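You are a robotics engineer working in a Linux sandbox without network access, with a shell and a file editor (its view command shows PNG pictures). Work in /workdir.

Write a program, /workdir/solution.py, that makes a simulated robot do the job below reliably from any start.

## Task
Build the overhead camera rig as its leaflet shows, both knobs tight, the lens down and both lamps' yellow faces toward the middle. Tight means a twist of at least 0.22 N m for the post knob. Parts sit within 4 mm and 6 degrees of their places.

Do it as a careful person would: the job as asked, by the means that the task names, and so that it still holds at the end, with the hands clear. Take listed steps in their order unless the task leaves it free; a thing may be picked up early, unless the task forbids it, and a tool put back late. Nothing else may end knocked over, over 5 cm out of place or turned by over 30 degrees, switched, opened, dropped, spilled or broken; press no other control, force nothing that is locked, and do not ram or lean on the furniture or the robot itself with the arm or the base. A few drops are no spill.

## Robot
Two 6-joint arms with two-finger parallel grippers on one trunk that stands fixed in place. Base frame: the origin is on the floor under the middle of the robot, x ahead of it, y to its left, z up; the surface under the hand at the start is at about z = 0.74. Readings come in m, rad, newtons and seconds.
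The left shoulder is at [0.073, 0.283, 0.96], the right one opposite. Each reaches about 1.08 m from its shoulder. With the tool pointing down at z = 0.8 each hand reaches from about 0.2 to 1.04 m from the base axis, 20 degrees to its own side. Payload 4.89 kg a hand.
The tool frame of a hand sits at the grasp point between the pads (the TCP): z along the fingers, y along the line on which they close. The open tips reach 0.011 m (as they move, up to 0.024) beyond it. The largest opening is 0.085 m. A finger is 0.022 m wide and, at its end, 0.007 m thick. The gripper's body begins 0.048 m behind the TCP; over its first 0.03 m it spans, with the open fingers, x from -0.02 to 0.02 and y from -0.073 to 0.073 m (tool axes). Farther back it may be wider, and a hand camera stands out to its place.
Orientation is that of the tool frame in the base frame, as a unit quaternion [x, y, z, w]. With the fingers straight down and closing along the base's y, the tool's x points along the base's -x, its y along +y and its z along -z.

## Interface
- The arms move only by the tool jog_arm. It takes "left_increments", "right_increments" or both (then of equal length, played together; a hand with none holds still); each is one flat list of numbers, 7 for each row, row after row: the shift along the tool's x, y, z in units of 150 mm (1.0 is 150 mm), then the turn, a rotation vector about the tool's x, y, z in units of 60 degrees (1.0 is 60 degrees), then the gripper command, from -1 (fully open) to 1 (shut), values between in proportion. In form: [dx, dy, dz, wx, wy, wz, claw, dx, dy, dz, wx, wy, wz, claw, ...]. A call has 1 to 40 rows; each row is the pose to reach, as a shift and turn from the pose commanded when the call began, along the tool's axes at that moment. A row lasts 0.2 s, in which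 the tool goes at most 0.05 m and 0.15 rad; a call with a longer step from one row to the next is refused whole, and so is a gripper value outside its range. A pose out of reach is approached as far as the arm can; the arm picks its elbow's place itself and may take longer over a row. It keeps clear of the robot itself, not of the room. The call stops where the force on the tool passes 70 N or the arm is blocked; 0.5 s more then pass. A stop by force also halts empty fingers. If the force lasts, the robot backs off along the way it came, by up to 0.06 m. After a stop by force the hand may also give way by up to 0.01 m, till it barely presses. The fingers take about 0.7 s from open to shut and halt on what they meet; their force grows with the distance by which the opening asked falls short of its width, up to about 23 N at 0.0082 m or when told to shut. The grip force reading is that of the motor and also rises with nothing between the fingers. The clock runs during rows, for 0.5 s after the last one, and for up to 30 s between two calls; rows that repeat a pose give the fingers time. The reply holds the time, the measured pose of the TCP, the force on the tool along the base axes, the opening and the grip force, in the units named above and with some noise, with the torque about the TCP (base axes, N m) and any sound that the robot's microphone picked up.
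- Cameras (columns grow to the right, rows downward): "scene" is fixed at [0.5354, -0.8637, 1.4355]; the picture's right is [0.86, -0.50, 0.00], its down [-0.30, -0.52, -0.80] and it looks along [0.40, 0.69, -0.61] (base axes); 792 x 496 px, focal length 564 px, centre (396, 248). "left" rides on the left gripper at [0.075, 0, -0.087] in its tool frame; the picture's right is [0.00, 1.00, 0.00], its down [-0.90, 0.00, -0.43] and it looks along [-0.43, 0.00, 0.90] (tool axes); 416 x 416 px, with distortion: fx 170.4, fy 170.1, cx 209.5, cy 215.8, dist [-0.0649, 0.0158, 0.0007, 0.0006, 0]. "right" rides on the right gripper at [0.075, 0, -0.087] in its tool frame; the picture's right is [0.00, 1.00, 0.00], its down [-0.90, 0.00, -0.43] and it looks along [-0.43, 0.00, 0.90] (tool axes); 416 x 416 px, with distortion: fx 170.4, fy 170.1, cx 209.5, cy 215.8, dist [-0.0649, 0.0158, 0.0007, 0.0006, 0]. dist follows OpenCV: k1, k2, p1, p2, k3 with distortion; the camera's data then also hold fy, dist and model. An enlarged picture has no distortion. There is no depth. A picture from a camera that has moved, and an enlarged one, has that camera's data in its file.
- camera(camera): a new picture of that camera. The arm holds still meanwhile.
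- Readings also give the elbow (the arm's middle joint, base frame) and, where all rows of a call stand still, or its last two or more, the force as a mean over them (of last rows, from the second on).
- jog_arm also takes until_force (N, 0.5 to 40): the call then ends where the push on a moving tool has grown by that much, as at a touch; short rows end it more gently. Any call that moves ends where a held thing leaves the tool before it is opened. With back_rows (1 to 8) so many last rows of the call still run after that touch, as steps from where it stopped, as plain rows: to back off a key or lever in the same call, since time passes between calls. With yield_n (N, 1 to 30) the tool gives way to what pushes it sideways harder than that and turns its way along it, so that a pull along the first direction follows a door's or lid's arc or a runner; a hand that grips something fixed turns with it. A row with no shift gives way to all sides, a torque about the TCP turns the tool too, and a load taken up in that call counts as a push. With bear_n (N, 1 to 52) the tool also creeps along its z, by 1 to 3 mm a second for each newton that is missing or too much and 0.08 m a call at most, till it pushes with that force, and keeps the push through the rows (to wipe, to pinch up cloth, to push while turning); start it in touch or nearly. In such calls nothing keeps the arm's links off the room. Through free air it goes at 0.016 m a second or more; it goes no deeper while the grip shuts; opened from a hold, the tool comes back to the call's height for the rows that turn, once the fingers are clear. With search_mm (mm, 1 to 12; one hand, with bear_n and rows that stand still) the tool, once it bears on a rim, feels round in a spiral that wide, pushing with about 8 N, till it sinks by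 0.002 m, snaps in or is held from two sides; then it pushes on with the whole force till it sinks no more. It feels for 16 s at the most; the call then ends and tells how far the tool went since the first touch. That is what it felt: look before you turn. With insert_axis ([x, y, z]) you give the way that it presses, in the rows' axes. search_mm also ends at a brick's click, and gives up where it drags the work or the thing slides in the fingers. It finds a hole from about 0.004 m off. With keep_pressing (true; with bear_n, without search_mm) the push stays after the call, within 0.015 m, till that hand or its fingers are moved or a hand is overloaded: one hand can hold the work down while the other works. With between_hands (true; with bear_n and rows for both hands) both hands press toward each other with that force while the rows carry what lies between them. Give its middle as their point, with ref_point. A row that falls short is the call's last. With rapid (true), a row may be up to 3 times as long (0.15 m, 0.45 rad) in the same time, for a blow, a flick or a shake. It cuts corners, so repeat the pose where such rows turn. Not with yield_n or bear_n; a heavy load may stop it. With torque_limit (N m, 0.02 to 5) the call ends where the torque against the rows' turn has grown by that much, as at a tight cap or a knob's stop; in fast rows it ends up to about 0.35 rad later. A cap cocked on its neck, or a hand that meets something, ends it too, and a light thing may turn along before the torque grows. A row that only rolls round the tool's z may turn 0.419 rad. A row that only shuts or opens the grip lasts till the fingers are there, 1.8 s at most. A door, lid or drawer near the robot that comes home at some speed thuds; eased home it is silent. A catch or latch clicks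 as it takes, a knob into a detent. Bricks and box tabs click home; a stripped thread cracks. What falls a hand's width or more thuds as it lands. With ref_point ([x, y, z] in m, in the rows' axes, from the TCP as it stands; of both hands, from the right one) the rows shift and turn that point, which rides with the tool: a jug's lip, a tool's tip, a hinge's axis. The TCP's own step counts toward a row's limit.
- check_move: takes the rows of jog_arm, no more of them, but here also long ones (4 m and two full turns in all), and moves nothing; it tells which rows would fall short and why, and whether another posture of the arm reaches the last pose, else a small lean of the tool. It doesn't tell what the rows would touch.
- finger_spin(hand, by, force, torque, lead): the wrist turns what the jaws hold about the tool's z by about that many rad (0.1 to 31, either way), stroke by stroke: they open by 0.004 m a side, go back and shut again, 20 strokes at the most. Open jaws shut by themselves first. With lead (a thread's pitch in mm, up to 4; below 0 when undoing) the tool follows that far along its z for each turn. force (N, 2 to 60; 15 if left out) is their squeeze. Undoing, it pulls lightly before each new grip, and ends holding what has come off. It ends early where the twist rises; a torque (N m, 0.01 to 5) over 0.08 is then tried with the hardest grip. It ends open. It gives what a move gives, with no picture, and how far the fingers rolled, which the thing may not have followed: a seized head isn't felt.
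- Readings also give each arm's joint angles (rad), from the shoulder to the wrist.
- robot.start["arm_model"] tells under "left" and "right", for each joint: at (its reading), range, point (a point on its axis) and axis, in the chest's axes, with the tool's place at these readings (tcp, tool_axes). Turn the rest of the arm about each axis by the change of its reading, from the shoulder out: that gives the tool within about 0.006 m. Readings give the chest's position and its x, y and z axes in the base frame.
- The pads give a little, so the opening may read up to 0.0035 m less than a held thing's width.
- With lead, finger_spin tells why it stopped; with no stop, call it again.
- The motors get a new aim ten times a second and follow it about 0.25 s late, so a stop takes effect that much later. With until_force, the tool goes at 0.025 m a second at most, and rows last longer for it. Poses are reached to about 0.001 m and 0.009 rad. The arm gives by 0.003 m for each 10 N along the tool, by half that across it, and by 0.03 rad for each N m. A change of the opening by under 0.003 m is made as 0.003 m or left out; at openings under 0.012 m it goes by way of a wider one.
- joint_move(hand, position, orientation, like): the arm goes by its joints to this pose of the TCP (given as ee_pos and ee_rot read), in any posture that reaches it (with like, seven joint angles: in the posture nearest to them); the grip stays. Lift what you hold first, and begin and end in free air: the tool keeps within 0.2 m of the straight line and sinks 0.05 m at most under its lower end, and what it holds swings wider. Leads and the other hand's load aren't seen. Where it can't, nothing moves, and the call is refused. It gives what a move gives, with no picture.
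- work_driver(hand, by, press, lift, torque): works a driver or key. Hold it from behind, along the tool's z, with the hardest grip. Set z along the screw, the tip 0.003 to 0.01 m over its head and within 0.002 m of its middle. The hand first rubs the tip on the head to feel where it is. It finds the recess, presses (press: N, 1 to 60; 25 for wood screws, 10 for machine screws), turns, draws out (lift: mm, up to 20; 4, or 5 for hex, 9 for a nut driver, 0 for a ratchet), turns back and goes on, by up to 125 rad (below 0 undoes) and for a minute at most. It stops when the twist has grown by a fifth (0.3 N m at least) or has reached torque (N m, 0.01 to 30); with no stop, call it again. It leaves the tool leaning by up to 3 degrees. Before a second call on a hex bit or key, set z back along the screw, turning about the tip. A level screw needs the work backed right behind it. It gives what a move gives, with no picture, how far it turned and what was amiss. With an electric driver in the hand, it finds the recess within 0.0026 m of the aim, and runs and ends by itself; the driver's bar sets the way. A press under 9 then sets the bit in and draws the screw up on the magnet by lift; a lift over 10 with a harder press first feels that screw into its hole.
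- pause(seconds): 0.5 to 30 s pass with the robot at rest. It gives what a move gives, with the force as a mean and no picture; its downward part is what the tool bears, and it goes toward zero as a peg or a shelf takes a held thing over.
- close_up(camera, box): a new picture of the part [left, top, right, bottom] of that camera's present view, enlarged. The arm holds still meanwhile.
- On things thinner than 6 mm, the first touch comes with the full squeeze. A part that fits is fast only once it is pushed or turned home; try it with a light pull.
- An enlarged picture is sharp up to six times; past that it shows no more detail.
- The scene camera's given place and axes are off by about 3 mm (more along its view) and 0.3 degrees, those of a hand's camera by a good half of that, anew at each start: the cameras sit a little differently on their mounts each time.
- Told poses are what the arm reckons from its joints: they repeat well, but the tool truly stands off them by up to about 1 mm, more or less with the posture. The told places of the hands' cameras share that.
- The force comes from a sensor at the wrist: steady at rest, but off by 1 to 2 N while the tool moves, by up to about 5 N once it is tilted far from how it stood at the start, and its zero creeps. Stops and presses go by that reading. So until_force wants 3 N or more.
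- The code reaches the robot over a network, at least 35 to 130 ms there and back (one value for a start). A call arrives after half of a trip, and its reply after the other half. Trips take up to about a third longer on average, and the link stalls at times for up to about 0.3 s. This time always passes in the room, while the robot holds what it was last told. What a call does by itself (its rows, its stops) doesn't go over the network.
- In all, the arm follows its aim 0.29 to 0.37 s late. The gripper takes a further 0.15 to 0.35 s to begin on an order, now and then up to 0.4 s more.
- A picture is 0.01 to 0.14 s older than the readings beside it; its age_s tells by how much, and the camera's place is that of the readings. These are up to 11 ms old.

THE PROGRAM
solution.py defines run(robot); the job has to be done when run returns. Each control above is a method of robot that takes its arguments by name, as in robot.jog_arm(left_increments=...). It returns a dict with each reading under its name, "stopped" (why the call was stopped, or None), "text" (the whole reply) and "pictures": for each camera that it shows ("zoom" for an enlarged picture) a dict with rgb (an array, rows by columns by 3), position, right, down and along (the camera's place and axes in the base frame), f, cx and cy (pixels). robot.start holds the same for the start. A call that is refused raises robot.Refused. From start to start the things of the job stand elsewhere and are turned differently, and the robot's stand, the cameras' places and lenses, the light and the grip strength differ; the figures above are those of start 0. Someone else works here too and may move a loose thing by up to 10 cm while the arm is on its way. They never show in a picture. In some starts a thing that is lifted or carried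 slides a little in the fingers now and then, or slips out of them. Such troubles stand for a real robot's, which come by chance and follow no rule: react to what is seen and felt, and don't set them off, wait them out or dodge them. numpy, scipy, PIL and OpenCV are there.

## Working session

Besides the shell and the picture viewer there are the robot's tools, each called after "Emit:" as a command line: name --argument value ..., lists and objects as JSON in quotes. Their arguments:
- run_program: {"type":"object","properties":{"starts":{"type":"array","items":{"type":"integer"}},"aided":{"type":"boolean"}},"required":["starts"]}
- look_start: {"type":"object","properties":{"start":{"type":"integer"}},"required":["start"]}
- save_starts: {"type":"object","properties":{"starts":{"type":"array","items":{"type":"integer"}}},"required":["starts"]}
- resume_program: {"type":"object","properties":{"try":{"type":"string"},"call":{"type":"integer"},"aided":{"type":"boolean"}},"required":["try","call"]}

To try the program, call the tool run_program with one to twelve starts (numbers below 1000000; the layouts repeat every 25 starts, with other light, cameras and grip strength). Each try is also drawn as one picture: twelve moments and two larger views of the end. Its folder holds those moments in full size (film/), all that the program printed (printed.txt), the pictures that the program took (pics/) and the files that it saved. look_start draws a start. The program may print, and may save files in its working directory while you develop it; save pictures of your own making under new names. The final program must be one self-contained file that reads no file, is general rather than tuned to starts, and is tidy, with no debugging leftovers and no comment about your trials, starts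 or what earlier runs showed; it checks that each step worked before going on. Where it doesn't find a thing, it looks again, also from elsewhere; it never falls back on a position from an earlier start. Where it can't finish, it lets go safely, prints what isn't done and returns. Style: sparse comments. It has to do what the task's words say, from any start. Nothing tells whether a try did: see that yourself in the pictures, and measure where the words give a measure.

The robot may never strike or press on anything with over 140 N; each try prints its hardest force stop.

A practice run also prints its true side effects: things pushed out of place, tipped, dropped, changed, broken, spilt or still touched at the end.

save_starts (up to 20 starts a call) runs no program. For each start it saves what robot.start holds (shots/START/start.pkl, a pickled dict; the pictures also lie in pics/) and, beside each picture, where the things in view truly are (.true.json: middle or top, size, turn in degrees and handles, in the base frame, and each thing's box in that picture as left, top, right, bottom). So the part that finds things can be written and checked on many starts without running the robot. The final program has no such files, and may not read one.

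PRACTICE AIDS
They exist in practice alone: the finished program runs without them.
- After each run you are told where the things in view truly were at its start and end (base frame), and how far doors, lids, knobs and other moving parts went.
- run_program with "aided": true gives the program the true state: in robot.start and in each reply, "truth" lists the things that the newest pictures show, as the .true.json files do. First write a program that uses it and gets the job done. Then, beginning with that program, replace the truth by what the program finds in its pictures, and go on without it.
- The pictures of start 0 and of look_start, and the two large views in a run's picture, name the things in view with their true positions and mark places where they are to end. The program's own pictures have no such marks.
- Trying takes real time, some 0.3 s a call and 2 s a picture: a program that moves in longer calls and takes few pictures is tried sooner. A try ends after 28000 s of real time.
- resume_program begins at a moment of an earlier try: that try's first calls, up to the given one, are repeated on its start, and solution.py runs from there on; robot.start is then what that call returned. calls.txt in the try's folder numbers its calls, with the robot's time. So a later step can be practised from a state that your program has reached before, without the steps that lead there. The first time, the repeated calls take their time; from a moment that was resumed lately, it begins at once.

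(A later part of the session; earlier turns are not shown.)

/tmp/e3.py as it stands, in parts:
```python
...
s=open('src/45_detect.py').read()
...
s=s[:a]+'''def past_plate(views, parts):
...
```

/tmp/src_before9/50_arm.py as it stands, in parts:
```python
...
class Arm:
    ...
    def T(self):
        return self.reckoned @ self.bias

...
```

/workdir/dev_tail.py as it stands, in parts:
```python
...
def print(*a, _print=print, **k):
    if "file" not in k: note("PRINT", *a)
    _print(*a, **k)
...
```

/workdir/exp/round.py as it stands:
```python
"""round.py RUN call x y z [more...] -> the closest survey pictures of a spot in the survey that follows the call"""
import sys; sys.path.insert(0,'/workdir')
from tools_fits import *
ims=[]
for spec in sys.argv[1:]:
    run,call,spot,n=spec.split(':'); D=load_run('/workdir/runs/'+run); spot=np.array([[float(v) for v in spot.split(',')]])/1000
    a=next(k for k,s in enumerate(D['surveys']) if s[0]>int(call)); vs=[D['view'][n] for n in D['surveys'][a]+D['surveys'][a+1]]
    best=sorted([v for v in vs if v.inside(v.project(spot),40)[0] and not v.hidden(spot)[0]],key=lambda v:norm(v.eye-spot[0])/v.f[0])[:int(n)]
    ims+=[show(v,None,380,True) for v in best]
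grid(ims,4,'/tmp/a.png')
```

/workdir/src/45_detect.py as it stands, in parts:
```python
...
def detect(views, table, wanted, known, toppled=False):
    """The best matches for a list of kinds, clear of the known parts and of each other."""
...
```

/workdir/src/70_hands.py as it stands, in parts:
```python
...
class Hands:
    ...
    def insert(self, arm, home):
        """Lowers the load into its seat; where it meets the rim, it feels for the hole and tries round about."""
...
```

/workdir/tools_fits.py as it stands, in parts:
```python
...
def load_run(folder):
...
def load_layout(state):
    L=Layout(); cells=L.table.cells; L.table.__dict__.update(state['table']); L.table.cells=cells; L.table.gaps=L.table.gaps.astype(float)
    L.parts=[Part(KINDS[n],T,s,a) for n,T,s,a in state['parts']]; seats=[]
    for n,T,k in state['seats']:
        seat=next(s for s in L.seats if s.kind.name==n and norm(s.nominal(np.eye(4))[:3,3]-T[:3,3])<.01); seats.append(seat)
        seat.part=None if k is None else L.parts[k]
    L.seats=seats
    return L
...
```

```bash
cd /workdir && cat src/30_parts.py src/55_plan.py
```

```text
# ---------------------------------------------------------------- the parts (origin at the middle of the underside)

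def base_shape():
    shape = Shape().soft_box(170, 70, 0, 12, 2.5)
    for radius, facing in ((29.3, -1), (32.8, 1)):
        shape.line(circle(radius, 14.5, 0, 20)).line(circle(radius, 12.1, 0, 20), facing=facing)
    for side in (-1, 1):
        shape.box(15.4, 15.4, 12, 40, side * 150, 20).line(rectangle(10.4, 10.4, 40, side * 150, 20))
        shape.prism(*[rectangle(half, half, z, side * 105, -35) for half, z in ((6, 12), (6, 25), (4, 28))])
    return shape


def bar_shape():
    shape = Shape().box(168, 25, 0, 10).hole(18.5, 0, 10)
    shape.lathe([(5, 10), (5, 26), (3.8, 28)], 100, n=16).line(circle(3.8, 28, 100))
    for side in (-1, 1):
        shape.hole(5, 0, 10, side * 150)
        shape.lathe([(3, 10), (3, 20), (1.8, 22)], side * 62, n=16).line(circle(1.8, 22, side * 62))
    return shape


def lamp_shape():
    shape = Shape().soft_box(25, 13, 18, 82, 3).box(12.8, 12.8, 0, 18)
    for half, low, high in ((22, 51.4, 78.4), (20, 28.8, 42.4)):
        shape.line([[half, -13.3, low], [half, -13.3, high], [-half, -13.3, high], [-half, -13.3, low]])
    return shape


def hood_shape(seams=False):
    shape = Shape().box(28.8, 16.8, 0, 32.7).line(rectangle(25.6, 13.6, 0))
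    if seams:
        shape.line(rectangle(28.8, 16.8, 29.5))
        for corner in rectangle(25.6, 16.8, 0):
            shape.line([corner, corner + Z * 29.5], closed=False)
    return shape


def post_shape():
    shape = Shape().prism(rectangle(7.2, 7.2, 0), rectangle(10, 10, 3), rectangle(10, 10, 170))
    return shape.lathe([(4, 170), (4, 190.5), (2.7, 192)], n=16)


def cradle_shape():
    shape = Shape().box(70, 25, 0, 8).hole(18.5, 0, 8)
    for side in (-1, 1):
        shape.box(2.5, 25, 8, 20, side * 50.5).hole(3.7, 0, 8, side * 62)
    return shape


def camera_shape():
    shape = Shape().soft_box(46.9, 27.9, 22.2, 52, 3.8).lathe([(17, 0), (17, 22.2)]).line(rectangle(30.7, 22.5, 52.4, -11.7))
    return shape.line(circle(8.3, 52.4, 33.6, -9.4)).line(circle(3.9, 52.4, 33.6, 15.3))


def microphone_shape():
    shape = Shape().lathe([(13, 0), (13, 19.6)]).lathe([(9, 19.6), (9, 61.5), (7, 66)])
    return shape.line(circle(7, 66)).line(circle(9, 19.6))


def windscreen_shape():
    return Shape().lathe([(18, 0)] + [(18 * np.cos(a), 28 + 14.7 * np.sin(a)) for a in np.linspace(0, 1.45, 7)])


def dish_shape():
    shape = Shape().lathe([(27, 0), (35.5, 9.6), (40, 15.6), (41.7, 21.6), (43.8, 29.2), (41.6, 30.7)], n=48)
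    return shape.line(circle(41.9, 31, n=60)).line(circle(44, 29.5, n=60))


def knob_shape():
    def star(z):
        ring = circle(1, z, n=60)
        ring[:, :2] *= 17.7 + 2.2 * np.cos(5 * np.arctan2(ring[:, 1:2], ring[:, :1]))
        return ring
    shape = Shape().lathe([(10, 0), (10, 13)]).line(star(13)).line(star(20.6))
    shape.solids.append(Solid(np.vstack([circle(17.7, 13), circle(17.7, 20.6)]), turned=True))
    return shape


@dataclass
class Pinch:
    """The pads close along the axis on the point; reaches list how far past it the tips may go, a safe one how far they should."""
    point: tuple
    axis: tuple
    width: float
    reaches: tuple
    cost: float = 0.0
    angles: tuple = tuple(range(0, 360, 10))
    safe: float = -np.inf


def spare_pinch(point, axis, width, reaches=(7, 2)):
    """A pinch for when a part lies so that the better ones are barred."""
    return Pinch(point, axis, width, reaches, 1.5, tuple(range(0, 360, 15)))


ROUND = 24
UPRIGHT, OVER, ON_SIDE, ON_END = np.zeros(3), X * np.pi, X * np.pi / 2, Y * np.pi / 2
RIM = (np.cos(16.2 * DEG), 0, -np.sin(16.2 * DEG))


@dataclass(eq=False)
class Kind:
    name: str
    count: int
    shape: Shape
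    turns: int
    paint: tuple
    pinches: list
    depth: float = 0.0
    proud: float = 0.0
    gentle: bool = False
    feel: bool = True
    squash: float = np.inf
    play: tuple = (0.008, 0.008)
    rests: tuple = (UPRIGHT,)
    marks: tuple = ()
    zones: tuple = ()

    @cached_property
    def middle(self):
        return self.shape.bounds.mean(0)

    @cached_property
    def symmetries(self):
        return twist(np.outer(np.arange(self.turns) * 2 * np.pi / self.turns, [0, 0, 0, 0, 0, 1]))

    def resting(self, rest):
        """The pose on a level at height zero, with the middle over the origin."""
        T = pose(rot(rest))
        middle = apply(T, self.middle)
        return shifted(T, (-middle[0], -middle[1], -apply(T, self.shape.corners)[:, 2].min()))

    def rest_of(self, T):
        """The number of the rest that a pose is most like."""
        return np.argmax([((T @ self.symmetries)[:, 2, :3] @ rot(rest)[2]).max() for rest in self.rests])


def patch(xs, ys, zs):
    return np.array(list(itertools.product(xs, ys, zs))) * MM


KINDS = {kind.name: kind for kind in (
    Kind("base", 1, base_shape(), 1, ("grey", "dark"), []),
    Kind("dish", 1, dish_shape(), ROUND, ("pale",), [Pinch((38.6, 0, 23.6), RIM, 6.2, (8, 4))],
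         depth=3, proud=2, gentle=True, feel=False, play=(0.03, 0.03), rests=(UPRIGHT, OVER)),
    Kind("lamp", 2, lamp_shape(), 1, ("dark", "grey", "yellow"),
         [Pinch((0, 0, 62), Y, 26, (16, 8)), Pinch((0, 0, 62), X, 50, (16, 8, 3), 0.1)]
         + [spare_pinch((0, 0, z), axis, width) for z in (30, 75) for axis, width in ((X, 50), (Y, 26))]
         + [spare_pinch((0, 0, 6), axis, 25.6) for axis in (X, Y)],
         depth=16, rests=(UPRIGHT, ON_SIDE, -ON_SIDE, ON_END, -ON_END, OVER),
         marks=(("yellow", patch(range(-15, 16, 5), [-13.5], [33, 36, 39])),)),
    Kind("hood", 2, hood_shape(), 2, ("pale",),
         [Pinch((0, 0, 21), Y, 33.6, (10, 5)), Pinch((0, 0, 21), X, 57.6, (10, 5), 0.2)]
         + [spare_pinch((x, 0, 16), Y, 33.6) for x in (-20, 20)] + [spare_pinch((0, 0, 10), X, 57.6)],
         depth=30, feel=False, rests=(UPRIGHT, ON_SIDE, ON_END, OVER)),
    Kind("post", 2, post_shape(), 4, ("pale",),
         [Pinch((0, 0, z), Y, 20, (9.5, 8.4, 7.3, 6.2, 4, 1), abs(z - 100) / 100, safe=7.3) for z in (85, 105, 125, 145)]
         + [Pinch((0, 0, z), Y, 20, (5, -3), 1.5, (70, 90, 110, 250, 270, 290)) for z in (15, 40, 65, 90, 125, 160)],
         depth=28, rests=(ON_END, UPRIGHT),
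         marks=(("pale", patch([-10.2], [-5, 0, 5], [7, 15, 158, 166])),
                ("wood", np.vstack([patch([-8], [-9, 9], [178, 183, 188]), patch([0], [-4, 4], [-8, -12])])))),
    Kind("bar", 1, bar_shape(), 1, ("blue",),
         [Pinch((x, 0, 5), Y, 50, (4.6, 3.4, 2, 0.5, -1.2, -3.5), abs(x) / 50, safe=4) for x in (0, -25, 25)]
         + [spare_pinch((x, 0, 5), Y, 50, (4.6, 1)) for x in (-50, 50)],
         depth=22, rests=(UPRIGHT, OVER)),
    Kind("knob", 2, knob_shape(), 5, ("red",),
         [Pinch((0.3, 0, 17), X, 38.4, (9, 5)), Pinch((0, 0, 17), Y, 37.4, (9, 5, 3), 0.3),
          Pinch((0, 0, 6), Y, 20, (4, 1), 0.3, tuple(range(130, 231, 10)))],
         depth=12, proud=7, play=(0.02, 0.3), rests=(UPRIGHT, -Y * 53.5 * DEG, OVER)),
    Kind("cradle", 1, cradle_shape(), 2, ("red",),
         [Pinch((x, 0, 4), Y, 50, (3.6, 2.4, 1, -0.6, -2.5, -4), abs(x) / 50, safe=2.4) for x in (0, -25, 25)]
         + [Pinch((50.5, 0, 15), X, 5, (4, 2, 0), 2.0)],
         depth=12, rests=(UPRIGHT, OVER)),
    Kind("camera", 1, camera_shape(), 1, ("dark", "grey", "blue"),
         [Pinch((x, 0, 38), Y, 56, (10, 6, 0), abs(x) / 40) for x in (0, -26, 26, -35, 35)]
         + [Pinch((-34, 0, 37.2), Z, 30.4, (4, 0), 0.5, tuple(range(-110, 111, 10))),
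            Pinch((0, 0, 26.2), Z, 52.4, (6, 0), 1.2, tuple(range(-120, 121, 10)))],
         depth=26, rests=(UPRIGHT, Y * 38 * DEG, -Y * 38 * DEG, ON_END, -ON_END, OVER, ON_SIDE, -ON_SIDE),
         marks=(("blue", patch([-36, -30, -24], [-15, 0, 15], [52.3])), ("pale", patch([31, 36], [-12, -7], [52.3])))),
    Kind("microphone", 1, microphone_shape(), ROUND, ("dark", "grey", "pale"),
         [Pinch((0, 0, 45), Y, 18, (14, 7, 4, 1)), spare_pinch((0, 0, 59), Y, 18), spare_pinch((0, 0, 9), Y, 26)],
         depth=18, rests=(UPRIGHT, ON_END + Y * 0.066), marks=(("dark", circle(13.2, 8, n=12) * MM),),
         zones=((("dark", "grey"), 0, 18), (("pale",), 58, 66))),
    Kind("windscreen", 1, windscreen_shape(), ROUND, ("yellow",), [Pinch((0, 0, 20), Y, 36, (10, 6)), spare_pinch((0, 0, 21.3), Z, 42.6, (10, 6))],
         depth=26, gentle=True, feel=False, squash=3.3, rests=(UPRIGHT, ON_END)),
)}


@dataclass(eq=False)
class Part:
    kind: Kind
    T: np.ndarray
    score: float = 0.0
    askew: bool = False

    @property
    def body(self):
        return self.kind.shape, self.T

    @property
    def middle(self):
        return apply(self.T, self.kind.middle)


# ---------------------------------------------------------------- free ways and grips

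FAR = 0.06
BACK = 0.045
SLACKS = (0.024, 0.014, 0.008)


def arm_balls(side, q, balls):
    T, links = forward(side, q)
    return np.concatenate([apply(T, balls[:, :3]), links], axis=-2), np.r_[balls[:, 3], LINK_RADII]


def gap_to_parts(centres, radii, parts):
    points = centres.reshape(-1, 3)
    room = np.broadcast_to(radii + FAR, centres.shape[:-1]).flatten()
    for part in parts:
        shape = part.kind.shape
        near = np.flatnonzero(norm(points - part.middle) < room + norm(shape.bounds[1] - part.kind.middle))
        room[near] = np.minimum(room[near], shape.distance(apply(inverse(part.T), points[near])))
    return (room.reshape(centres.shape[:-1]) - radii).min(-1)


def gap_to_table(centres, radii, table):
    return (table.distance(centres) - radii).min(-1)


def gap_to_balls(centres, radii, others, other_radii):
    large, other_large = radii > 0.013, other_radii > 0.013
    apart = norm(centres[..., large, None, :] - others[..., None, other_large, :])
    return (apart - radii[large, None] - other_radii[other_large]).min((-1, -2))


class Space:
    """The room round an arm with its load."""

    def __init__(self, arm, table, parts, other):
        self.side, self.balls, self.table, self.parts = arm.side, arm.balls, table, parts
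        self.other = arm_balls(other.side, other.joints, other.balls)
        self.load = None if arm.load is None else apply(arm.held, arm.load.kind.middle)[None]
        self.margins = [0.025, 0.01] if arm.load is None else [0.035, 0.022, 0.01, 0.005]
        self.margins.append(np.array([0.005, 0.005, 0.005, -np.inf]))

    def gaps(self, q):
        """To the parts, the table and the other arm; and how well an empty hand keeps high, or a load over the table."""
        centres, radii = arm_balls(self.side, q, self.balls)
        if self.load is None:
            care = (centres[..., 2] - radii).min(-1) - TABLE - 0.075
        else:
            care = 0.4 * self.table.inside(apply(forward(self.side, q)[0], self.load)[..., 0, :]) - 0.005
        return np.stack([gap_to_parts(centres, radii, self.parts), gap_to_table(centres, radii, self.table),
                         gap_to_balls(centres, radii, *self.other) - 0.02, care], axis=-1)

    def allows(self, tools, margin):
        q, spare = solve_joints(self.side, tools)
        return (spare > 0) & (self.gaps(q)[..., :3].min(-1) > margin)


class Router:
    """A way through free air, in straight stretches of the joints."""

    def __init__(self, space, start, goal):
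        self.side, self.balls, self.gaps, self.margins = space.side, space.balls, space.gaps, space.margins
        self.slopes = np.array([0.15, 0.15, 0.15, 0.4 if space.load is None else 0.05])
        self.tools = np.array([start, goal])
        self.ends, spare = solve_joints(self.side, self.tools)
        self.end_gaps = self.gaps(self.ends)
        if spare[1] < -6 * MM or self.end_gaps[1, :3].min() < -MM:
            raise Trouble("the hand has no room where it is to go")

    def clear(self, q, margin):
        away = norm(forward(self.side, q)[0][:, None, :3, 3] - self.tools[:, :3, 3])
        needed = (self.end_gaps - 1.5 * MM + away[..., None] * self.slopes).min(1)
        return np.all(self.gaps(q) >= np.minimum(needed, margin), axis=-1)

    def stretch(self, a, b, step):
        centres = arm_balls(self.side, np.linspace(a, b, 5), self.balls)[0]
        return np.linspace(a, b, int(norm(np.diff(centres, axis=0)).max(1).sum() / step) + 2)

    def stations(self):
        tools = []
        for share, turn in itertools.product((0, 0.5, 1), repeat=2):
            T = forward(self.side, self.ends[0] + turn * (self.ends[1] - self.ends[0]))[0]
            T[:3, 3] = self.tools[0, :3, 3] + share * (self.tools[1, :3, 3] - self.tools[0, :3, 3])
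            inward = unit((shoulder(self.side) - T[:3, 3]) * [1, 1, 0])
            tools += [shifted(T, Z * rise + inward * back)
                      for rise in (0.0, 0.03, 0.07, 0.12, 0.19, 0.27) for back in (0, 0.06, 0.14, 0.24)]
        tools = np.concatenate([tools, *(backed(self.tools, by) for by in (0.04, 0.08, 0.14))])
        chance = np.random.default_rng(0)
        tools = np.concatenate([tools, shifted(tools, chance.normal(0, 0.06, (len(tools), 3)))])
        q, spare = solve_joints(self.side, tools)
        return q[(spare > 0) & (tools[:, 0, 3] > 0.36)]

    def corners(self, margin):
        if self.clear(self.stretch(*self.ends, 0.008), margin).all():
            return self.ends
        stations = self.stations()
        nodes = np.vstack([self.ends, stations[self.clear(stations, margin)]])
        places = np.c_[forward(self.side, nodes)[0][:, :3, 3], 0.1 * nodes[:, 3:]]
        lengths = norm(places[:, None] - places) + 0.05
        checked = set()
        for _ in range(400):
            before = dijkstra(lengths, indices=1, return_predecessors=True)[1]
            if before[0] < 0:
                break
            way = [0]
            while way[-1] != 1:
                way.append(before[way[-1]])
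            for i, j in zip(way, way[1:]):
                if (i, j) not in checked and not self.clear(self.stretch(nodes[i], nodes[j], 0.012), margin).all():
                    near = np.outer(*(np.exp(-norm(places - places[k]) / 0.07) for k in (i, j)))
                    lengths += 0.25 * (near + near.T) * (lengths > 0)
                    lengths[i, j] = lengths[j, i] = 0
                    break
                checked.add((i, j))
            else:
                return nodes[way]
        return None

    def rows(self):
        """Tool poses for the way, closer together where it is narrow."""
        corners = next((way for way in map(self.corners, self.margins) if way is not None), None)
        if corners is None:
            note("NOWAY", self.side, self.tools[:, :3, 3], self.ends, self.end_gaps * 1000)
            raise Trouble("there is no free way")
        rows = []
        for a, b in zip(corners, corners[1:]):
            q = self.stretch(a, b, 0.003)
            tools = forward(self.side, q)[0]
            moves = untwist(inverse(tools[:-1]) @ tools[1:])
            room = ndimage.minimum_filter1d(self.gaps(q)[1:, :3].min(1), 11)
            pace = np.clip(0.008 + 0.6 * room, 0.008, 0.042)
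            time = np.cumsum(np.maximum(norm(moves[:, :3]) / pace, norm(moves[:, 3:]) / (pace * 3)) + 1e-9)
            at = np.interp(np.linspace(0, time[-1], int(time[-1]) + 2)[1:], np.r_[0, time], np.linspace(0, 1, len(q)))
            rows += [*forward(self.side, a + at[:, None] * (b - a))[0], tools[-1], tools[-1]]
        return rows


@dataclass
class Grips:
    poses: np.ndarray
    widths: np.ndarray
    costs: np.ndarray


def make_grips(shape, pinches):
    found = []
    for pinch in pinches:
        axis = np.array(pinch.axis, float)
        down = unit(axis * axis[2] - Z) if abs(axis[2]) < 0.9 else X
        balls = hand_balls(round(pinch.width))
        body, tips = balls[balls[:, 3] > 0.01], balls[balls[:, 3] < 0.005, :3] * [1, 0, 1]
        for flip, angle, reach in itertools.product((1, -1), pinch.angles, pinch.reaches):
            z = rot(axis * angle * DEG) @ down
            G = pose(np.stack([np.cross(flip * axis, z), flip * axis, z], axis=1),
                     np.array(pinch.point) * MM - z * (tip(pinch.width * MM) - reach * MM))
            bite = -shape.distance(apply(G, tips)).min() / MM
            if bite > 0.9 and (shape.distance(apply(G, body[:, :3])) - body[:, 3]).min() > 2 * MM:
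                shallow = 0.03 * (pinch.reaches[0] - reach) + 0.12 * max(0, pinch.safe - reach) + 0.15 * max(0, 2.5 - bite)
                found.append((G, pinch.width * MM, pinch.cost + shallow))
    return Grips(*map(np.array, zip(*found)))


@lru_cache
def grips_of(kind):
    return make_grips(kind.shape, kind.pinches)


def cheapest(costs, count):
    return [k for k in np.argsort(costs)[:count] if np.isfinite(costs[k])]


def backed(T, by=BACK):
    return shifted(T, -by * T[..., :3, 2])


@dataclass
class Access:
    """For each grip on a part at some place: the cost of having the tool there, its pose and its opening."""
    costs: np.ndarray
    tools: np.ndarray
    openings: np.ndarray


def tool_access(side, tools, widths, rise, table, parts, supports=(), lenience=0.0, stretch=0.0, slacks=SLACKS):
    """Costs and openings for tool poses that are come to along the fingers and left upward, or the reverse."""
    def headroom(hand):
        return np.minimum(gap_to_table(*hand, table) - 0.2 * MM, gap_to_parts(*hand, supports) - 1.4 * MM).min(1, initial=1)

    stops = np.stack([tools, backed(tools, BACK / 2), backed(tools), shifted(tools, Z * rise / 2), shifted(tools, Z * rise)], 1)
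    q, spare = solve_joints(side, stops)
    spare[:, 1:3] += [2 * MM, 4 * MM]
    costs, openings = np.full(len(tools), np.inf), np.zeros(len(tools))
    others = [part for part in parts if part not in supports]
    possible = (spare.min(1) > -3 * lenience - stretch) & (spare[:, 2] > -3 * lenience)
    possible &= (tools[:, 2, 2] < 0.1) & (np.ptp(q[..., 5], axis=1) < 1)
    possible &= tools[:, 2] @ [0.075, 0, -0.087, 1] > TABLE + 0.02
    for width in np.unique(widths):
        chosen = np.flatnonzero(possible & (widths == width))
        shut = arm_balls(side, q[chosen], hand_balls(round(width / MM)))
        body = (shut[0][..., shut[1] > 0.01, :], shut[1][shut[1] > 0.01])
        narrow = np.minimum(gap_to_parts(*shut, others), gap_to_table(*body, table) - 4 * MM).min(1, initial=1)
        keep = np.minimum(headroom(shut), narrow - 2.5 * MM) > -lenience
        chosen, narrow = chosen[keep], narrow[keep]
        for slack in slacks:
            opening = min(OPEN, width + slack)
            wide = arm_balls(side, q[chosen, :3], hand_balls(round(opening / MM)))
            room = np.minimum(narrow, gap_to_parts(*wide, others).min(1, initial=1))
            cost = 80 * (np.maximum(0.012 - room, 0) + 0.4 * (slacks[0] - slack)) ** 1.2
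            cost = np.where(np.minimum(headroom(wide), room - 2.5 * MM) > -lenience, cost, np.inf)
            better = cost < costs[chosen]
            costs[chosen[better]], openings[chosen[better]] = cost[better], opening
    lean = np.arccos(np.clip(-tools[:, 2, 2], -1, 1))
    strain = 15 * np.maximum(0.02 - spare.min(1), 0) + 0.04 * np.abs(q[:, 0, 5]) + 0.3 * q[:, 0, 4] ** 2
    overreach = np.where(spare.min(1) < -3 * lenience, 2 - 200 * spare.min(1), 0)
    return costs + 0.5 * lean ** 2 + strain + overreach, openings


def access(side, kind, T, rise, table, parts, supports=(), allowed=None, stretch=0.0):
    grips = grips_of(kind)
    chosen = np.arange(len(grips.costs)) if allowed is None else np.flatnonzero(allowed)
    tools = T @ kind.symmetries[:, None] @ grips.poses[chosen]
    afloat = apply(T, kind.shape.corners)[:, 2].min() - TABLE
    level = shifted(tools, -Z * afloat * (abs(afloat) < 3 * MM))
    costs, openings = (values.reshape(tools.shape[:2]) for values in tool_access(
        side, level.reshape(-1, 4, 4), np.tile(grips.widths[chosen], kind.turns), rise, table, parts, supports, stretch=stretch))
    best = costs.argmin(0), np.arange(len(chosen))
    out = Access(np.full(len(grips.costs), np.inf), np.zeros_like(grips.poses), np.zeros(len(grips.costs)))
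    out.costs[chosen], out.tools[chosen], out.openings[chosen] = costs[best], tools[best], openings[best]
    return out


@dataclass
class Carry:
    """One arm takes a part with the tool at one pose and lets go of it at another."""
    cost: float
    side: int
    width: float
    take: np.ndarray
    take_opening: float
    put: np.ndarray


def best_carry(side, kind, take, put):
    grips = grips_of(kind)
    costs = grips.costs + take.costs + put.costs
    k = costs.argmin()
    return Carry(costs[k], side, grips.widths[k], take.tools[k], take.openings[k], put.tools[k])


def hands_pass(A, width_a, B, width_b):
    """Whether each of two hands can come to its grip on a part, and leave it, while the other one holds on."""
    for moving, width, still, other in ((A, width_a, B, width_b), (A, width_a + SLACKS[1], B, width_b),
                                        (B, width_b + SLACKS[1], A, width_a)):
        one, two = hand_balls(round(width / MM)), hand_balls(round(other / MM))
        centres = apply(np.array([backed(moving, by) for by in (0, BACK / 3, BACK, 2 * BACK)]), one[:, :3])
        gaps = norm(centres[:, :, None] - apply(still, two[:, :3])) - one[:, 3, None] - two[:, 3]
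        if gaps.min() < 6 * MM or gaps[:, one[:, 3] > 0.013][..., two[:, 3] > 0.013].min() < 0.025:
            return False
    return True


def meeting(kind, grips, table, parts):
    """A pose for a part, low over the table, at which each side's hand can have its grip on it."""
    chance = np.random.default_rng(0)
    poses = random_turns(20000, chance)
    middles = chance.uniform((table.front + 0.06, -0.4, 0.86), (table.front + 0.2, 0.3, 1.12), (len(poses), 3))
    poses[:, :3, 3] = middles - poses[:, :3, :3] @ kind.middle
    joints = {side: solve_joints(side, np.stack([poses @ grip, backed(poses @ grip, 2 * BACK)], 1)) for side, grip in grips.items()}
    costs = 4 * middles[:, 2] + 8 * np.maximum(0.14 - table.inside(middles), 0)
    for q, spare in joints.values():
        costs += np.where(spare.min(1) > 0.02, 0.5 * q[:, 0, 4] ** 2 + 0.05 * np.abs(q[:, 0, 5]), np.inf)
    best = cheapest(costs, 800)
    arms = [arm_balls(side, q[best], hand_balls(60)) for side, (q, _) in joints.items()]
    bodies = arms + [(apply(poses[best], kind.shape.balls[:, :3])[:, None], kind.shape.balls[:, 3])]
    room = np.min([np.minimum(gap_to_parts(*body, parts), gap_to_table(*body, table)).min(1, initial=1) for body in bodies], axis=0)
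    links = [(centres[..., -len(LINK_RADII):, :], LINK_RADII) for centres, _ in arms]
    room = np.minimum(room, np.minimum(gap_to_balls(*links[0], *arms[1]), gap_to_balls(*links[1], *arms[0])).min(1, initial=1) - 0.01)
    return poses[best[np.argmax(room > 0.03)]] if np.any(room > 0.03) else None
```

```bash
cd /workdir && cat > exp/resurvey.py <<'E'
"""resurvey.py RUN:call ... -> detect on the saved survey that follows the call"""
import sys, time, warnings; sys.path.insert(0,'/workdir')
from tools_fits import *
for spec in sys.argv[1:]:
    run,call=spec.split(':'); D=load_run('/workdir/runs/'+run)
    a=next(k for k,s in enumerate(D['surveys']) if s[0]>int(call)); vs=[D['view'][n] for n in D['surveys'][a]+D['surveys'][a+1]]
    c=max(c for c in D['states'] if c<=D['surveys'][a][0]); L=load_layout(D['states'][c])
    t=time.time()
    found=detect(vs,L.table,L.missing,L.parts,True)
    print(spec,c,[k.name for k in L.missing],len(vs),round(time.time()-t),[(p.kind.name,round(p.score,2),p.askew,np.round(p.middle*1000),np.round(p.T[2,:3],2)) for p in found],flush=True)
E
export OMP_NUM_THREADS=1; (python3 exp/resurvey.py 043_start210:457 > /tmp/a.txt 2>&1 & python3 exp/resurvey.py 043_start211:866 > /tmp/b.txt 2>&1; wait); cat /tmp/a.txt /tmp/b.txt | cut -c1-400 | tail; grep -nE "PRINT|rough|found|DROP|drop" runs/043_start210/log.txt | cut -c1-220 | head -30
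```

```text
043_start210:457 460 ['post'] 34 66 []
043_start211:866 869 ['microphone'] 35 46 []
1:[48] found 15
53:[210] PRINT Trouble: the dish is not where it was
54:[256] rough [('dish', np.float64(0.66), array([ 737.2, -279.2,  757.1]), array([0., 0., 1.]))]
55:[266] found [('dish', np.float64(0.55), array([ 736.5, -280.3,  756.3]), array([0., 0., 1.]))]
119:[453] DROP post 18 28 low 197 [ 932.3 -144.5  936.8]
121:[457] PRINT Trouble: the post has left the fingers
126:[505] rough []
129:[511] found []
134:[557] rough []
137:[563] found []
152:[605] PRINT Trouble: the post is not found
156:[650] rough [('post', np.float64(0.5), array([1047.9, -160.6,  749.7]), array([-1., -0.,  0.]))]
158:[654] found [('post', np.float64(0.57), array([1049. , -161.5,  748.2]), array([-1.,  0., -0.]))]
162:[654] PRINT Trouble: the post cannot be taken as it lies
166:[700] rough [('post', np.float64(0.4), array([1047.3, -161.5,  746.9]), array([-1., -0.,  0.]))]
168:[708] found [('post', np.float64(0.65), array([1049.9, -162.3,  746.1]), array([-1.,  0.,  0.]))]
172:[708] PRINT Trouble: the post cannot be taken as it lies
177:[754] rough [('post', np.float64(0.53), array([1047.3, -160.9,  749.1]), array([-1.,  0.,  0.]))]
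179:[758] found [('post', np.float64(0.54), array([1047. , -161.6,  749.5]), array([-1.,  0.,  0.]))]
205:[862] PRINT Trouble: the post cannot be taken as it lies
210:[908] rough [('post', np.float64(0.41), array([1048.4, -161.6,  747.1]), array([-1.,  0.,  0.]))]
212:[912] found [('post', np.float64(0.6), array([1048.3, -162.1,  746. ]), array([-1.,  0.,  0.]))]
216:[912] PRINT Trouble: the post cannot be taken as it lies
220:[958] rough [('post', np.float64(0.52), array([1047.9, -161.1,  748.9]), array([-1.,  0.,  0.]))]
222:[962] found [('post', np.float64(0.56), array([1046.8, -161.8,  749.6]), array([-1.,  0., -0.]))]
226:[962] PRINT Trouble: the post cannot be taken as it lies
227:[963] PRINT Not done: post, bar, knob, knob, cradle, camera, microphone, windscreen
```

```bash
cd /workdir && python3 exp/round.py 043_start210:457:950,-160,800:4 043_start211:866:749,93,1003:4 && echo ok
```

```text
ok
```

View /tmp/a.png

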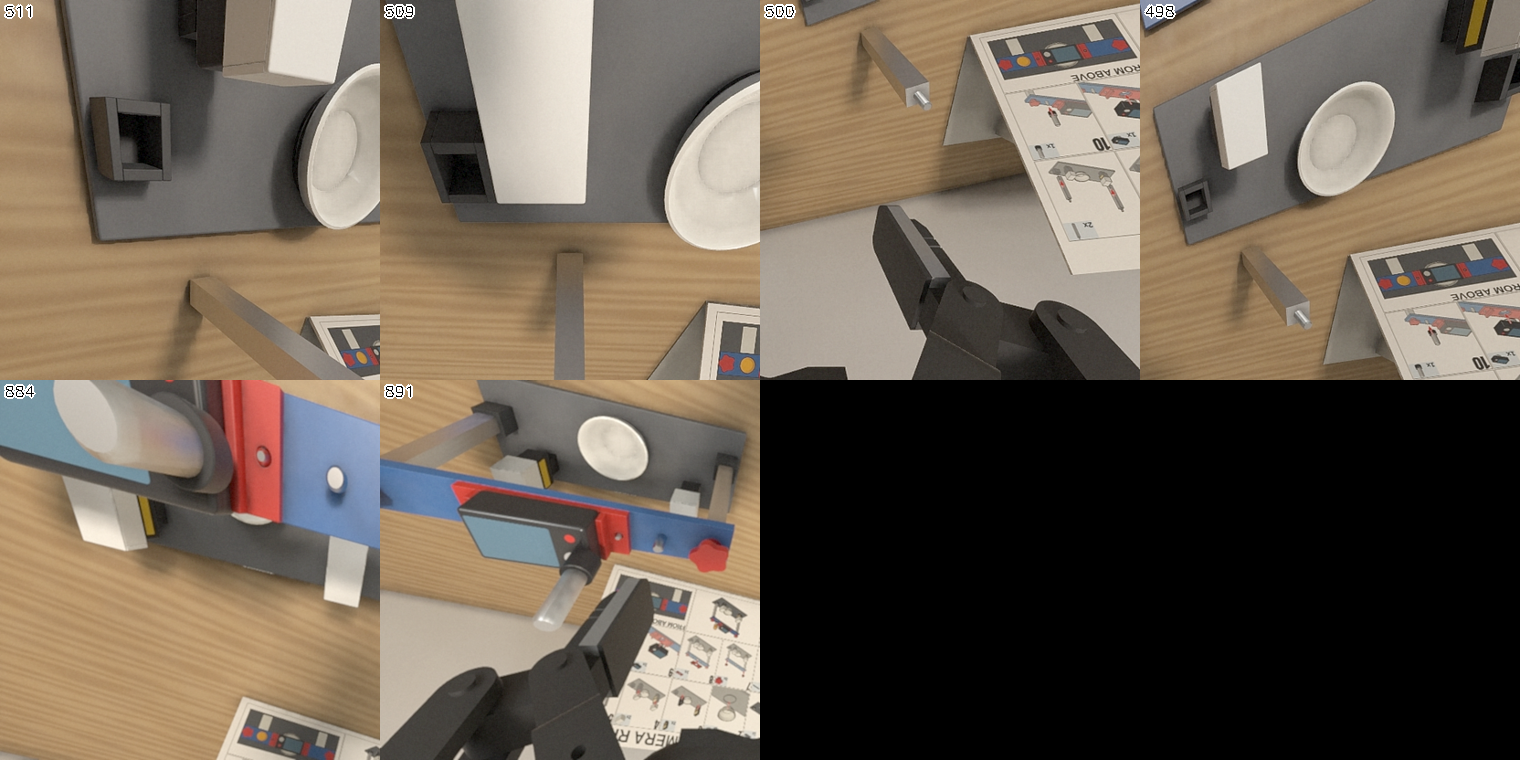

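```bash
cd /workdir && cp versions/src_042/30_parts.py src/ && cp versions/src_042/45_detect.py src/; cat runs/043_start218/printed.txt | cut -c1-250 | head -30; grep -nE "PRINT|rough|found|DROP|Traceback|Error" runs/043_start218/log.txt | cut -c1-200 | head -30
```

```text
numpy/_core/fromnumeric.py:3860: RuntimeWarning: Mean of empty slice.
  return _methods._mean(a, axis=axis, dtype=dtype,
numpy/_core/_methods.py:144: RuntimeWarning: invalid value encountered in scalar divide
  ret = ret.dtype.type(ret / rcount)
Trouble: the hood has left the fingers
Trouble: the hood is not found
Trouble: the hood is not found
Trouble: the hood is not found
Trouble: the hood is not found
Trouble: the hood is not where it was
Trouble: the hood is not found
Not done: hood, post, post, bar, knob, knob, cradle, camera, microphone, windscreen
1:[48] found 14
2:[94] rough []
3:[94] found []
76:[331] DROP hood 18 20 low 136 [ 726.  -260.4  876.3]
78:[335] PRINT Trouble: the hood has left the fingers
84:[384] rough [('windscreen', np.float64(0.54), array([ 615.5, -206.1,  762.2]), array([-0., -0.,  1.])), ('microphone', np.float64(0.25), array([ 685.1, -641.9,  773.8]), array([-0., -0.,  1.]))]
87:[414] found [('windscreen', np.float64(0.53), array([ 616.4, -205.3,  760.8]), array([0., 0., 1.])), ('microphone', np.float64(0.42), array([ 685.3, -642. ,  772.8]), array([0., 0., 1.]))]
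92:[460] rough []
95:[470] found []
107:[502] PRINT Trouble: the hood is not found
112:[548] rough [('hood', np.float64(0.23), array([1002.2, -125.4,  756. ]), array([0., 1., 0.])), ('microphone', np.float64(0.28), array([ 684.9, -640.9,  772.8]), array([ 0., -0.,  1.]))]
114:[582] found [('microphone', np.float64(0.47), array([ 685.3, -642.1,  772.9]), array([0., 0., 1.]))]
119:[628] rough [('microphone', np.float64(0.26), array([ 685.4, -642. ,  773.6]), array([ 0., -0.,  1.]))]
121:[658] found [('microphone', np.float64(0.42), array([ 685.2, -642.1,  772.8]), array([0., 0., 1.]))]
122:[658] PRINT Trouble: the hood is not found
126:[704] rough []
128:[714] found []
133:[760] rough [('hood', np.float64(0.22), array([1002.1, -125.5,  756. ]), array([0., 1., 0.]))]
135:[784] found [('microphone', np.float64(0.41), array([ 685.4, -642. ,  772.6]), array([0., 0., 1.]))]
136:[784] PRINT Trouble: the hood is not found
141:[830] rough [('microphone', np.float64(0.26), array([ 685.3, -642. ,  773.7]), array([ 0., -0.,  1.]))]
143:[860] found [('microphone', np.float64(0.48), array([ 685.3, -642. ,  772.7]), array([0., 0., 1.]))]
147:[906] rough []
149:[916] found []
150:[916] PRINT Trouble: the hood is not found
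155:[962] rough [('hood', np.float64(0.22), array([1002.3, -125.4,  756. ]), array([0., 1., 0.]))]
157:[986] found [('microphone', np.float64(0.43), array([ 685.3, -642. ,  772.5]), array([0., 0., 1.])), ('hood', np.float64(0.23), array([1003. , -125.8,  756.4]), array([ 0., -0.,  1.]))]
161:[992] PRINT Trouble: the hood is not where it was
166:[1038] rough [('microphone', np.float64(0.25), array([ 685.4, -642. ,  773.6]), array([ 0., -0.,  1.]))]
168:[1062] found [('microphone', np.float64(0.43), array([ 685.2, -642.1,  772.9]), array([0., 0., 1.]))]
```

```bash
cd /workdir && cat src/40_fit.py src/50_arm.py
```

```text
# ---------------------------------------------------------------- pictures and edge fitting

class View:
    def __init__(self, picture, camera, T=None, blinds=()):
        self.camera = camera
        self.rgb = np.ascontiguousarray(picture["rgb"])
        axes = np.stack([picture["right"], picture["down"], picture["along"]], axis=1)
        self.told = trued(pose(axes, picture["position"]))
        self.T = self.told if T is None else T
        self.f = np.array([picture["f"], picture.get("fy") or picture["f"]])
        self.centre = np.array([picture["cx"], picture["cy"]]) - 0.5
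        self.dist = picture.get("dist")
        self.size = np.array(self.rgb.shape[1::-1])
        self.blinds = list(blinds)
        self.tool = None
        self.wood = None
        self.labels = None
        self.floor = None

    @property
    def eye(self):
        return self.T[:3, 3]

    def project(self, points):
        local = (points - self.eye) @ self.T[:3, :3]
        xy = np.clip(local[..., :2] / np.maximum(local[..., 2:], 1e-3), -2.5, 2.5)
        if self.dist is not None:
            k1, k2, p1, p2, k3 = self.dist
            x, y = xy[..., 0], xy[..., 1]
            r = x * x + y * y
            gain = 1 + r * (k1 + r * (k2 + r * k3))
            xy = np.stack([x * gain + 2 * p1 * x * y + p2 * (r + 2 * x * x),
                           y * gain + p1 * (r + 2 * y * y) + 2 * p2 * x * y], axis=-1)
        return xy * self.f + self.centre

    def inside(self, uv, margin=2):
        return np.all((uv >= margin) & (uv <= self.size - 1 - margin), axis=-1)

    def hidden(self, points, bodies=()):
        out = np.zeros(len(points), bool)
        for shape, T in [*self.blinds, *bodies]:
            back = inverse(T)
            out |= shape.hides(apply(back, self.eye), apply(back, points), skin=-0.5 * MM)
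        return out

    def mask(self, bodies, grow=0):
        out = np.zeros(self.size[::-1], np.uint8)
        for shape, T in bodies:
            for solid in shape.solids:
                corners = apply(T, solid.corners)
                if solid is not self.floor and ((corners - self.eye) @ self.T[:3, 2]).max() > 0:
                    cv2.fillConvexPoly(out, cv2.convexHull(np.round(self.project(corners)).astype(np.int32)), 1)
        return (cv2.dilate(out, np.ones((2 * grow + 1, 2 * grow + 1), np.uint8)) if grow else out) > 0

    def smooth(self, blur):
        return cv2.GaussianBlur(self.rgb.astype(np.float32), (0, 0), blur)


@lru_cache(8)
def denoised(view):
    return view.smooth(0.6)


@lru_cache(8)
def slopes(view, blur):
    """The colour gradient's tensor, scaled so that a clear edge gives about one."""
    image = np.log(view.smooth(blur) + 25)
    gx, gy = (cv2.Sobel(image, cv2.CV_32F, *d, scale=blur / 8 / 0.12) for d in ((1, 0), (0, 1)))
    xx, xy, yy = (cv2.transform(product, np.ones((1, 3))) for product in (gx * gx, gx * gy, gy * gy))
    return np.dstack([xx, xy, yy]) / (xx + yy + 1)[..., None]


def sample(image, uv):
    grid = np.asarray(uv, np.float32).reshape(-1, 2)
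    padded = np.zeros((-(-len(grid) // 256) * 256, 2), np.float32)
    padded[:len(grid)] = grid
    out = cv2.remap(image, padded.reshape(-1, 256, 2), None, cv2.INTER_LINEAR, borderMode=cv2.BORDER_REPLICATE)
    return out.reshape(-1, *image.shape[2:])[:len(grid)].reshape(uv.shape[:-1] + image.shape[2:])


def visible_edges(shape, T, view, others=(), most=500):
    eye = apply(inverse(T), view.eye)
    points, tangents = shape.edges(eye)
    keep = view.inside(view.project(apply(T, points)), 4) & (norm(np.cross(tangents, unit(points - eye))) > 0.3)
    points, tangents = points[keep], tangents[keep]
    stride = 1 + len(points) // (2 * most)
    points, tangents = points[::stride], tangents[::stride]
    keep = ~shape.hides(eye, points) & ~view.hidden(apply(T, points), others)
    return points[keep], tangents[keep]


def project_edges(view, T, points, tangents):
    uv = view.project(apply(T, points))
    run = unit(view.project(apply(T, points + tangents * 0.2 * MM)) - uv)
    return uv, np.stack([-run[..., 1], run[..., 0]], axis=-1)


def edge_peaks(view, uv, normals, reach):
    """Offsets along the normals at which the colour steps, and how clear each step is (0 to 1)."""
    offsets = np.arange(-reach - 2, reach + 3, dtype=float)
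    lines = uv[:, None] + offsets[:, None] * normals[:, None]
    side = np.stack([normals[:, 1], -normals[:, 0]], axis=1)[:, None]
    profile = sum(sample(denoised(view), lines + side * s) for s in (-1.5, 0, 1.5)) / 3
    step = norm(profile[:, 2:] - profile[:, :-2])
    before, here, after = step[:, :-2], step[:, 1:-1], step[:, 2:]
    peak = (here >= before) & (here > after) & view.inside(lines[:, 2:-2], 1)
    where = offsets[2:-2] + 0.5 * (before - after) / np.minimum(before - 2 * here + after, -1e-6)
    contrast = np.maximum(here - 4, 0) / (profile[:, 2:-2].mean(2) + 40)
    return np.where(peak, where, 0), peak * contrast ** 2 / (contrast ** 2 + 0.13 ** 2)


def match_edges(view, uv, normals, spread):
    where, clear = edge_peaks(view, uv, normals, int(2.5 * spread) + 1)
    weight = clear * np.exp(-0.5 * (where / spread) ** 2)
    best = weight.argmax(1)[:, None]
    return np.take_along_axis(where, best, 1)[:, 0], np.take_along_axis(weight, best, 1)[:, 0]


def edge_jacobian(view, points, normals, frame):
    """Pixels along the normals for each small twist of the points in the given frame."""
    uv = view.project(points)
    pull = np.stack([np.sum((view.project(points + d * 1e-5) - uv) * normals, axis=1) / 1e-5
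                     for d in frame[:3, :3].T], axis=1)
    return np.hstack([pull, np.cross(apply(inverse(frame), points), pull)])


@dataclass
class Fit:
    T: np.ndarray
    score: float = 0.0
    count: int = 0
    sigma: np.ndarray = field(default_factory=lambda: np.ones(6))


def edge_votes(view, poses, points, tangents, blur):
    """For each pose, how many of the edge points lie on a like edge in the blurred picture."""
    if len(points) < 8:
        return np.zeros(len(poses))
    if len(poses) > 300:
        return np.concatenate([edge_votes(view, half, points, tangents, blur) for half in np.array_split(poses, 2)])
    uv, n = project_edges(view, poses, points, tangents)
    t = sample(slopes(view, float(blur)), uv)
    lie = t[..., 0] * n[..., 0] ** 2 + 2 * t[..., 1] * n[..., 0] * n[..., 1] + t[..., 2] * n[..., 1] ** 2
    return np.sum(lie ** 2 / (t[..., 0] + t[..., 2] + 1e-6) * view.inside(uv), axis=1)


def scan_edges(shape, T, views, frame, spans, others=(), keep=3):
    """The poses on a grid of twists in the frame whose edges lie best on the pictures' edges."""
    size = norm(apply(inverse(frame) @ T, shape.corners)).max()
    travel = np.asarray(spans) * np.repeat([1, size / 1.5], 3)
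    step = next(s for s in np.arange(1.2, 30, 0.2) * MM if np.prod(2 * np.ceil(travel / s) + 1) < 2500)
    axes = [np.linspace(-span, span, 2 * int(np.ceil(way / step)) + 1) for span, way in zip(spans, travel)]
    grid = np.stack(np.meshgrid(*axes, indexing="ij"), axis=-1)
    poses = frame @ twist(grid.reshape(-1, 6)) @ inverse(frame) @ T
    total = np.zeros(len(poses))
    for view in views:
        points, tangents = visible_edges(shape, T, view, others, most=110)
        if len(points) >= 8:
            pixels = step * view.f[0] / norm(apply(T, points).mean(0) - view.eye)
            total += edge_votes(view, poses, points, tangents, np.clip(round(pixels * 0.6), 1, 6))
    cube = total.reshape(grid.shape[:-1])
    tops = np.flatnonzero(cube == ndimage.maximum_filter(cube, 3))
    tops = tops[np.argsort(-total[tops])[:keep]]
    return poses[tops[total[tops] >= 0.75 * total[tops[0]]]]


def refine_edges(shape, T, views, frame, sigmas, others=(), prior=None, spreads=(4, 3, 2, 1.5, 1.2, 1.0)):
    """Least squares on the edges; sigmas say how far each twist in the frame may stray from the prior pose."""
    prior = T if prior is None else prior
    stiff = 1 / np.asarray(sigmas, float) ** 2
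    normal, score, count = np.diag(stiff), 0.0, 0
    for turn, spread in enumerate(spreads):
        if turn % 2 == 0:
            edges = [visible_edges(shape, T, view, others) for view in views]
        normal = np.diag(stiff)
        push = -stiff * untwist(inverse(frame) @ T @ inverse(prior) @ frame)
        score, count = 0.0, 0
        for view, (points, tangents) in zip(views, edges):
            if len(points) < 4:
                continue
            uv, normals = project_edges(view, T, points, tangents)
            offset, weight = match_edges(view, uv, normals, spread)
            J = edge_jacobian(view, apply(T, points), normals, frame)
            normal += 0.25 * J.T @ (J * weight[:, None])
            push += 0.25 * J.T @ (offset * weight)
            score, count = score + weight.sum(), count + len(weight)
        T = trued(frame @ twist(np.linalg.solve(normal, push)) @ inverse(frame) @ T)
    return Fit(T, score / max(count, 1), count, np.sqrt(np.diag(np.linalg.inv(normal))))


def lead(shape, A, B, views, others):
    """By how many points the edges that only pose A has show better than those that only pose B has."""
    total = 0.0
    for view in views:
        edges = [(T, *visible_edges(shape, T, view, others, most=5000)) for T in (A, B)]
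        for sign, (T, points, tangents), (U, rivals, _) in zip((1, -1), edges, edges[::-1]):
            own = KDTree(apply(U, rivals)).query(apply(T, points))[0] > 2 * MM
            if own.any():
                total += sign * np.sum(match_edges(view, *project_edges(view, T, points[own], tangents[own]), 1.2)[1] - 0.3)
    return total


def right_way_round(kind, T, views, others):
    """A pose, or a turn of it that has the same bulk, if the pictures clearly show that instead."""
    shape, core = kind.shape, pose(None, kind.shape.core.middle)
    if kind.name == "hood":
        turned = [T, *T @ core @ twist(np.outer((1, 2, 3), np.eye(6)[3] * np.pi / 2)) @ inverse(core)]
        fits = [refine_edges(hood_shape(seams=True), U, views, U @ core, [MM] * 3 + [0.01] * 3, others, spreads=(2, 1.5, 1.2, 1.2))
                for U in turned]
        return turned[np.argmax([(fit.score - 0.3) * fit.count + 50 * (fit is fits[0]) for fit in fits])]
    turned = T @ core @ twist(np.pi * np.eye(6)[3:6 if kind.turns % 2 else 4]) @ inverse(core)
    leads = [lead(shape, U, T, views, others) if apply(U, shape.corners)[:, 2].min() > TABLE - 5 * MM else 0 for U in turned]
    return turned[np.argmax(leads)] if max(leads) > 15 else T


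def fit_edges(shape, T, views, frame, spans, sigmas, others=()):
    starts = [T, *scan_edges(shape, T, views, frame, spans, others)]
    return max((refine_edges(shape, start, views, frame, sigmas, others, T) for start in starts),
               key=lambda fit: fit.score)


# ---------------------------------------------------------------- driving an arm

class Trouble(Exception):
    """Something did not go as planned; a new look and a new try may mend it."""


def between(A, B, shares):
    shares = np.asarray(shares, float)[:, None]
    out = np.repeat(A[None], len(shares), axis=0)
    out[:, :3, :3] = A[:3, :3] @ rot(shares * rotvec(A[:3, :3].T @ B[:3, :3]))
    out[:, :3, 3] += shares * (B[:3, 3] - A[:3, 3])
    return out


def line(A, B, step):
    turn = norm(rotvec(A[:3, :3].T @ B[:3, :3]))
    count = int(max(norm(B[:3, 3] - A[:3, 3]) / step, turn / min(0.13, step * 8))) + 1
    return list(between(A, B, np.arange(1, count + 1) / count))


class Link:
    """The robot's controls, with its newest readings."""

    def __init__(self, robot):
        self.robot = robot
        self.readings = robot.start

    def call(self, control, **arguments):
        try:
            reply = getattr(self.robot, control)(**arguments)
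        except self.robot.Refused as refusal:
            raise Trouble(f"{control} was refused: {refusal}") from None
        if "t" in reply:
            self.readings = reply
        return reply

    def play(self, paths, **options):
        """Takes each arm through its tool poses and tells why it stopped early, if it did."""
        origins = {arm: arm.T for arm in paths}
        for first in range(0, len(next(iter(paths.values()))), 40):
            rows = {}
            for arm, path in paths.items():
                part = np.array(path[first:first + 40])
                steps = untwist(inverse(origins[arm]) @ part) / np.repeat([0.15, np.pi / 3], 3)
                rows[arm.name + "_increments"] = np.c_[steps, np.full(len(part), arm.claw)].ravel().tolist()
                origins[arm] = part[-1]
            stopped = self.call("jog_arm", **rows, **options)["stopped"]
            if stopped and "blocked" in stopped:
                raise Trouble(stopped)
            if stopped:
                return stopped
        return None


class Arm:
    def __init__(self, link, name):
        self.link, self.name = link, name
        self.side = 1 if name == "left" else -1
        self.bias = np.eye(4)
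        self.lens = View(link.readings["pictures"][name], name)
        self.mount = self.told_mount = inverse(self.T) @ self.lens.told
        self.wood = None
        self.claw = -1.0
        self.shut = False
        self.load = None
        self.held = self.gripped = None
        self.grip_width = self.clearest = 0.0

    def reading(self, what):
        return np.array(self.link.readings[f"{self.name}_{what}"], float)

    @property
    def reckoned(self):
        return pose(Rotation.from_quat(self.reading("ee_rot")).as_matrix(), self.reading("ee_pos"))

    @property
    def T(self):
        return self.reckoned @ self.bias

    @property
    def joints(self):
        return solve_joints(self.side, self.T)[0]

    @property
    def width(self):
        return float(self.reading("grip_width"))

    @property
    def force(self):
        return self.reading("ft_force")

    @property
    def holds(self):
        return self.width > 0.4 * self.grip_width

    @property
    def balls(self):
        """Balls in the tool's frame that cover the gripper and its load."""
        balls = hand_balls(round(self.width / MM))
        if self.load is None:
            return balls
        own = self.load.kind.shape.balls
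        return np.vstack([balls, np.c_[apply(self.held, own[:, :3]), own[:, 3]]])

    def play(self, path, **options):
        return self.link.play({self: path}, **options)

    def glide(self, T, step=0.015, hold=2, **options):
        return self.play(line(self.T, T, step) + [T] * hold, **options)

    def jaws(self, width):
        self.claw, self.shut = float(np.clip(1 - 2 * width / OPEN, -1, 1)), False
        self.play([self.T])
        self.play([self.T] * 2)

    def grip(self, width=0.0):
        self.jaws(width)
        self.shut = True

    def pinches(self, shape, T):
        """Whether both pads would touch a shape at that pose."""
        half, end = self.width / 2 / MM, tip(self.width) / MM
        pads = [patch((-8, 0, 8), [k * half], end - np.arange(0, 36, 4)) for k in (-1, 1)]
        return all(shape.distance(apply(inverse(T) @ self.T, pad)).min() < 2.5 * MM for pad in pads)

    def settle(self, goal, point=(0, 0, 0)):
        """Trims the pose, in the steps that the arm can make, so that a point of the tool's frame comes right."""
        for _ in range(4):
            error = inverse(self.T) @ goal
            turn = rotvec(error[:3, :3])
            turn[np.abs(turn) < 0.0048] = 0
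            shift = apply(error, point) - rot(turn) @ point
            shift[np.abs(shift) < 0.65 * MM] = 0
            if not (turn.any() or shift.any()):
                return
            self.glide(self.T @ pose(rot(turn), shift), step=0.008)

    def picture(self, box):
        reply = self.link.call("close_up", camera=self.name, box=[int(v) for v in box])
        view = View(reply["pictures"]["zoom"], self.name)
        view.tool = view.told @ inverse(self.told_mount)
        self.bias = inverse(self.reckoned) @ view.tool
        view.T = view.tool @ self.mount
        view.blinds = [(hand_shape(round(self.width / MM)), view.tool)]
        view.wood = self.wood
        return view

    def sees(self, tool, points, bodies):
        """Which of the points the camera would show with the tool at that pose."""
        self.lens.T = tool @ self.mount
        hidden = self.lens.hidden(points, [(hand_shape(round(self.width / MM)), tool), *bodies])
        return self.lens.inside(self.lens.project(points), 8) & ~hidden

    def look(self, points, margin=10):
        """An enlarged picture of those of the points that the camera sees."""
        self.lens.T = self.T @ self.mount
        uv = self.lens.project(points)
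        uv = uv[self.lens.inside(uv) & ((points - self.lens.eye) @ self.lens.T[:3, 2] > 0.02)]
        if not len(uv):
            raise Trouble("the place is out of the camera's view")
        size = np.clip(np.ptp(uv, axis=0).max() + 2 * margin, 72, self.lens.size.min() - 4)
        corner = np.clip((uv.min(0) + uv.max(0) - size) / 2, 2, self.lens.size - 2 - size)
        return self.picture([*corner, *(corner + size)])

    def calibrate(self):
        """Finds where the camera truly sits, from how it sees the open pads."""
        pads = pad_edges(round(self.width / MM, 1))
        view = self.look(apply(self.T, pads.points), margin=16)
        view.T, view.blinds = view.told, []
        fit = fit_edges(pads, self.T, [view], self.T, [7 * MM] * 3 + [0] * 3, [4 * MM] * 3 + [0.001] * 3)
        if fit.score > 0.45:
            self.mount = inverse(fit.T) @ view.told
```

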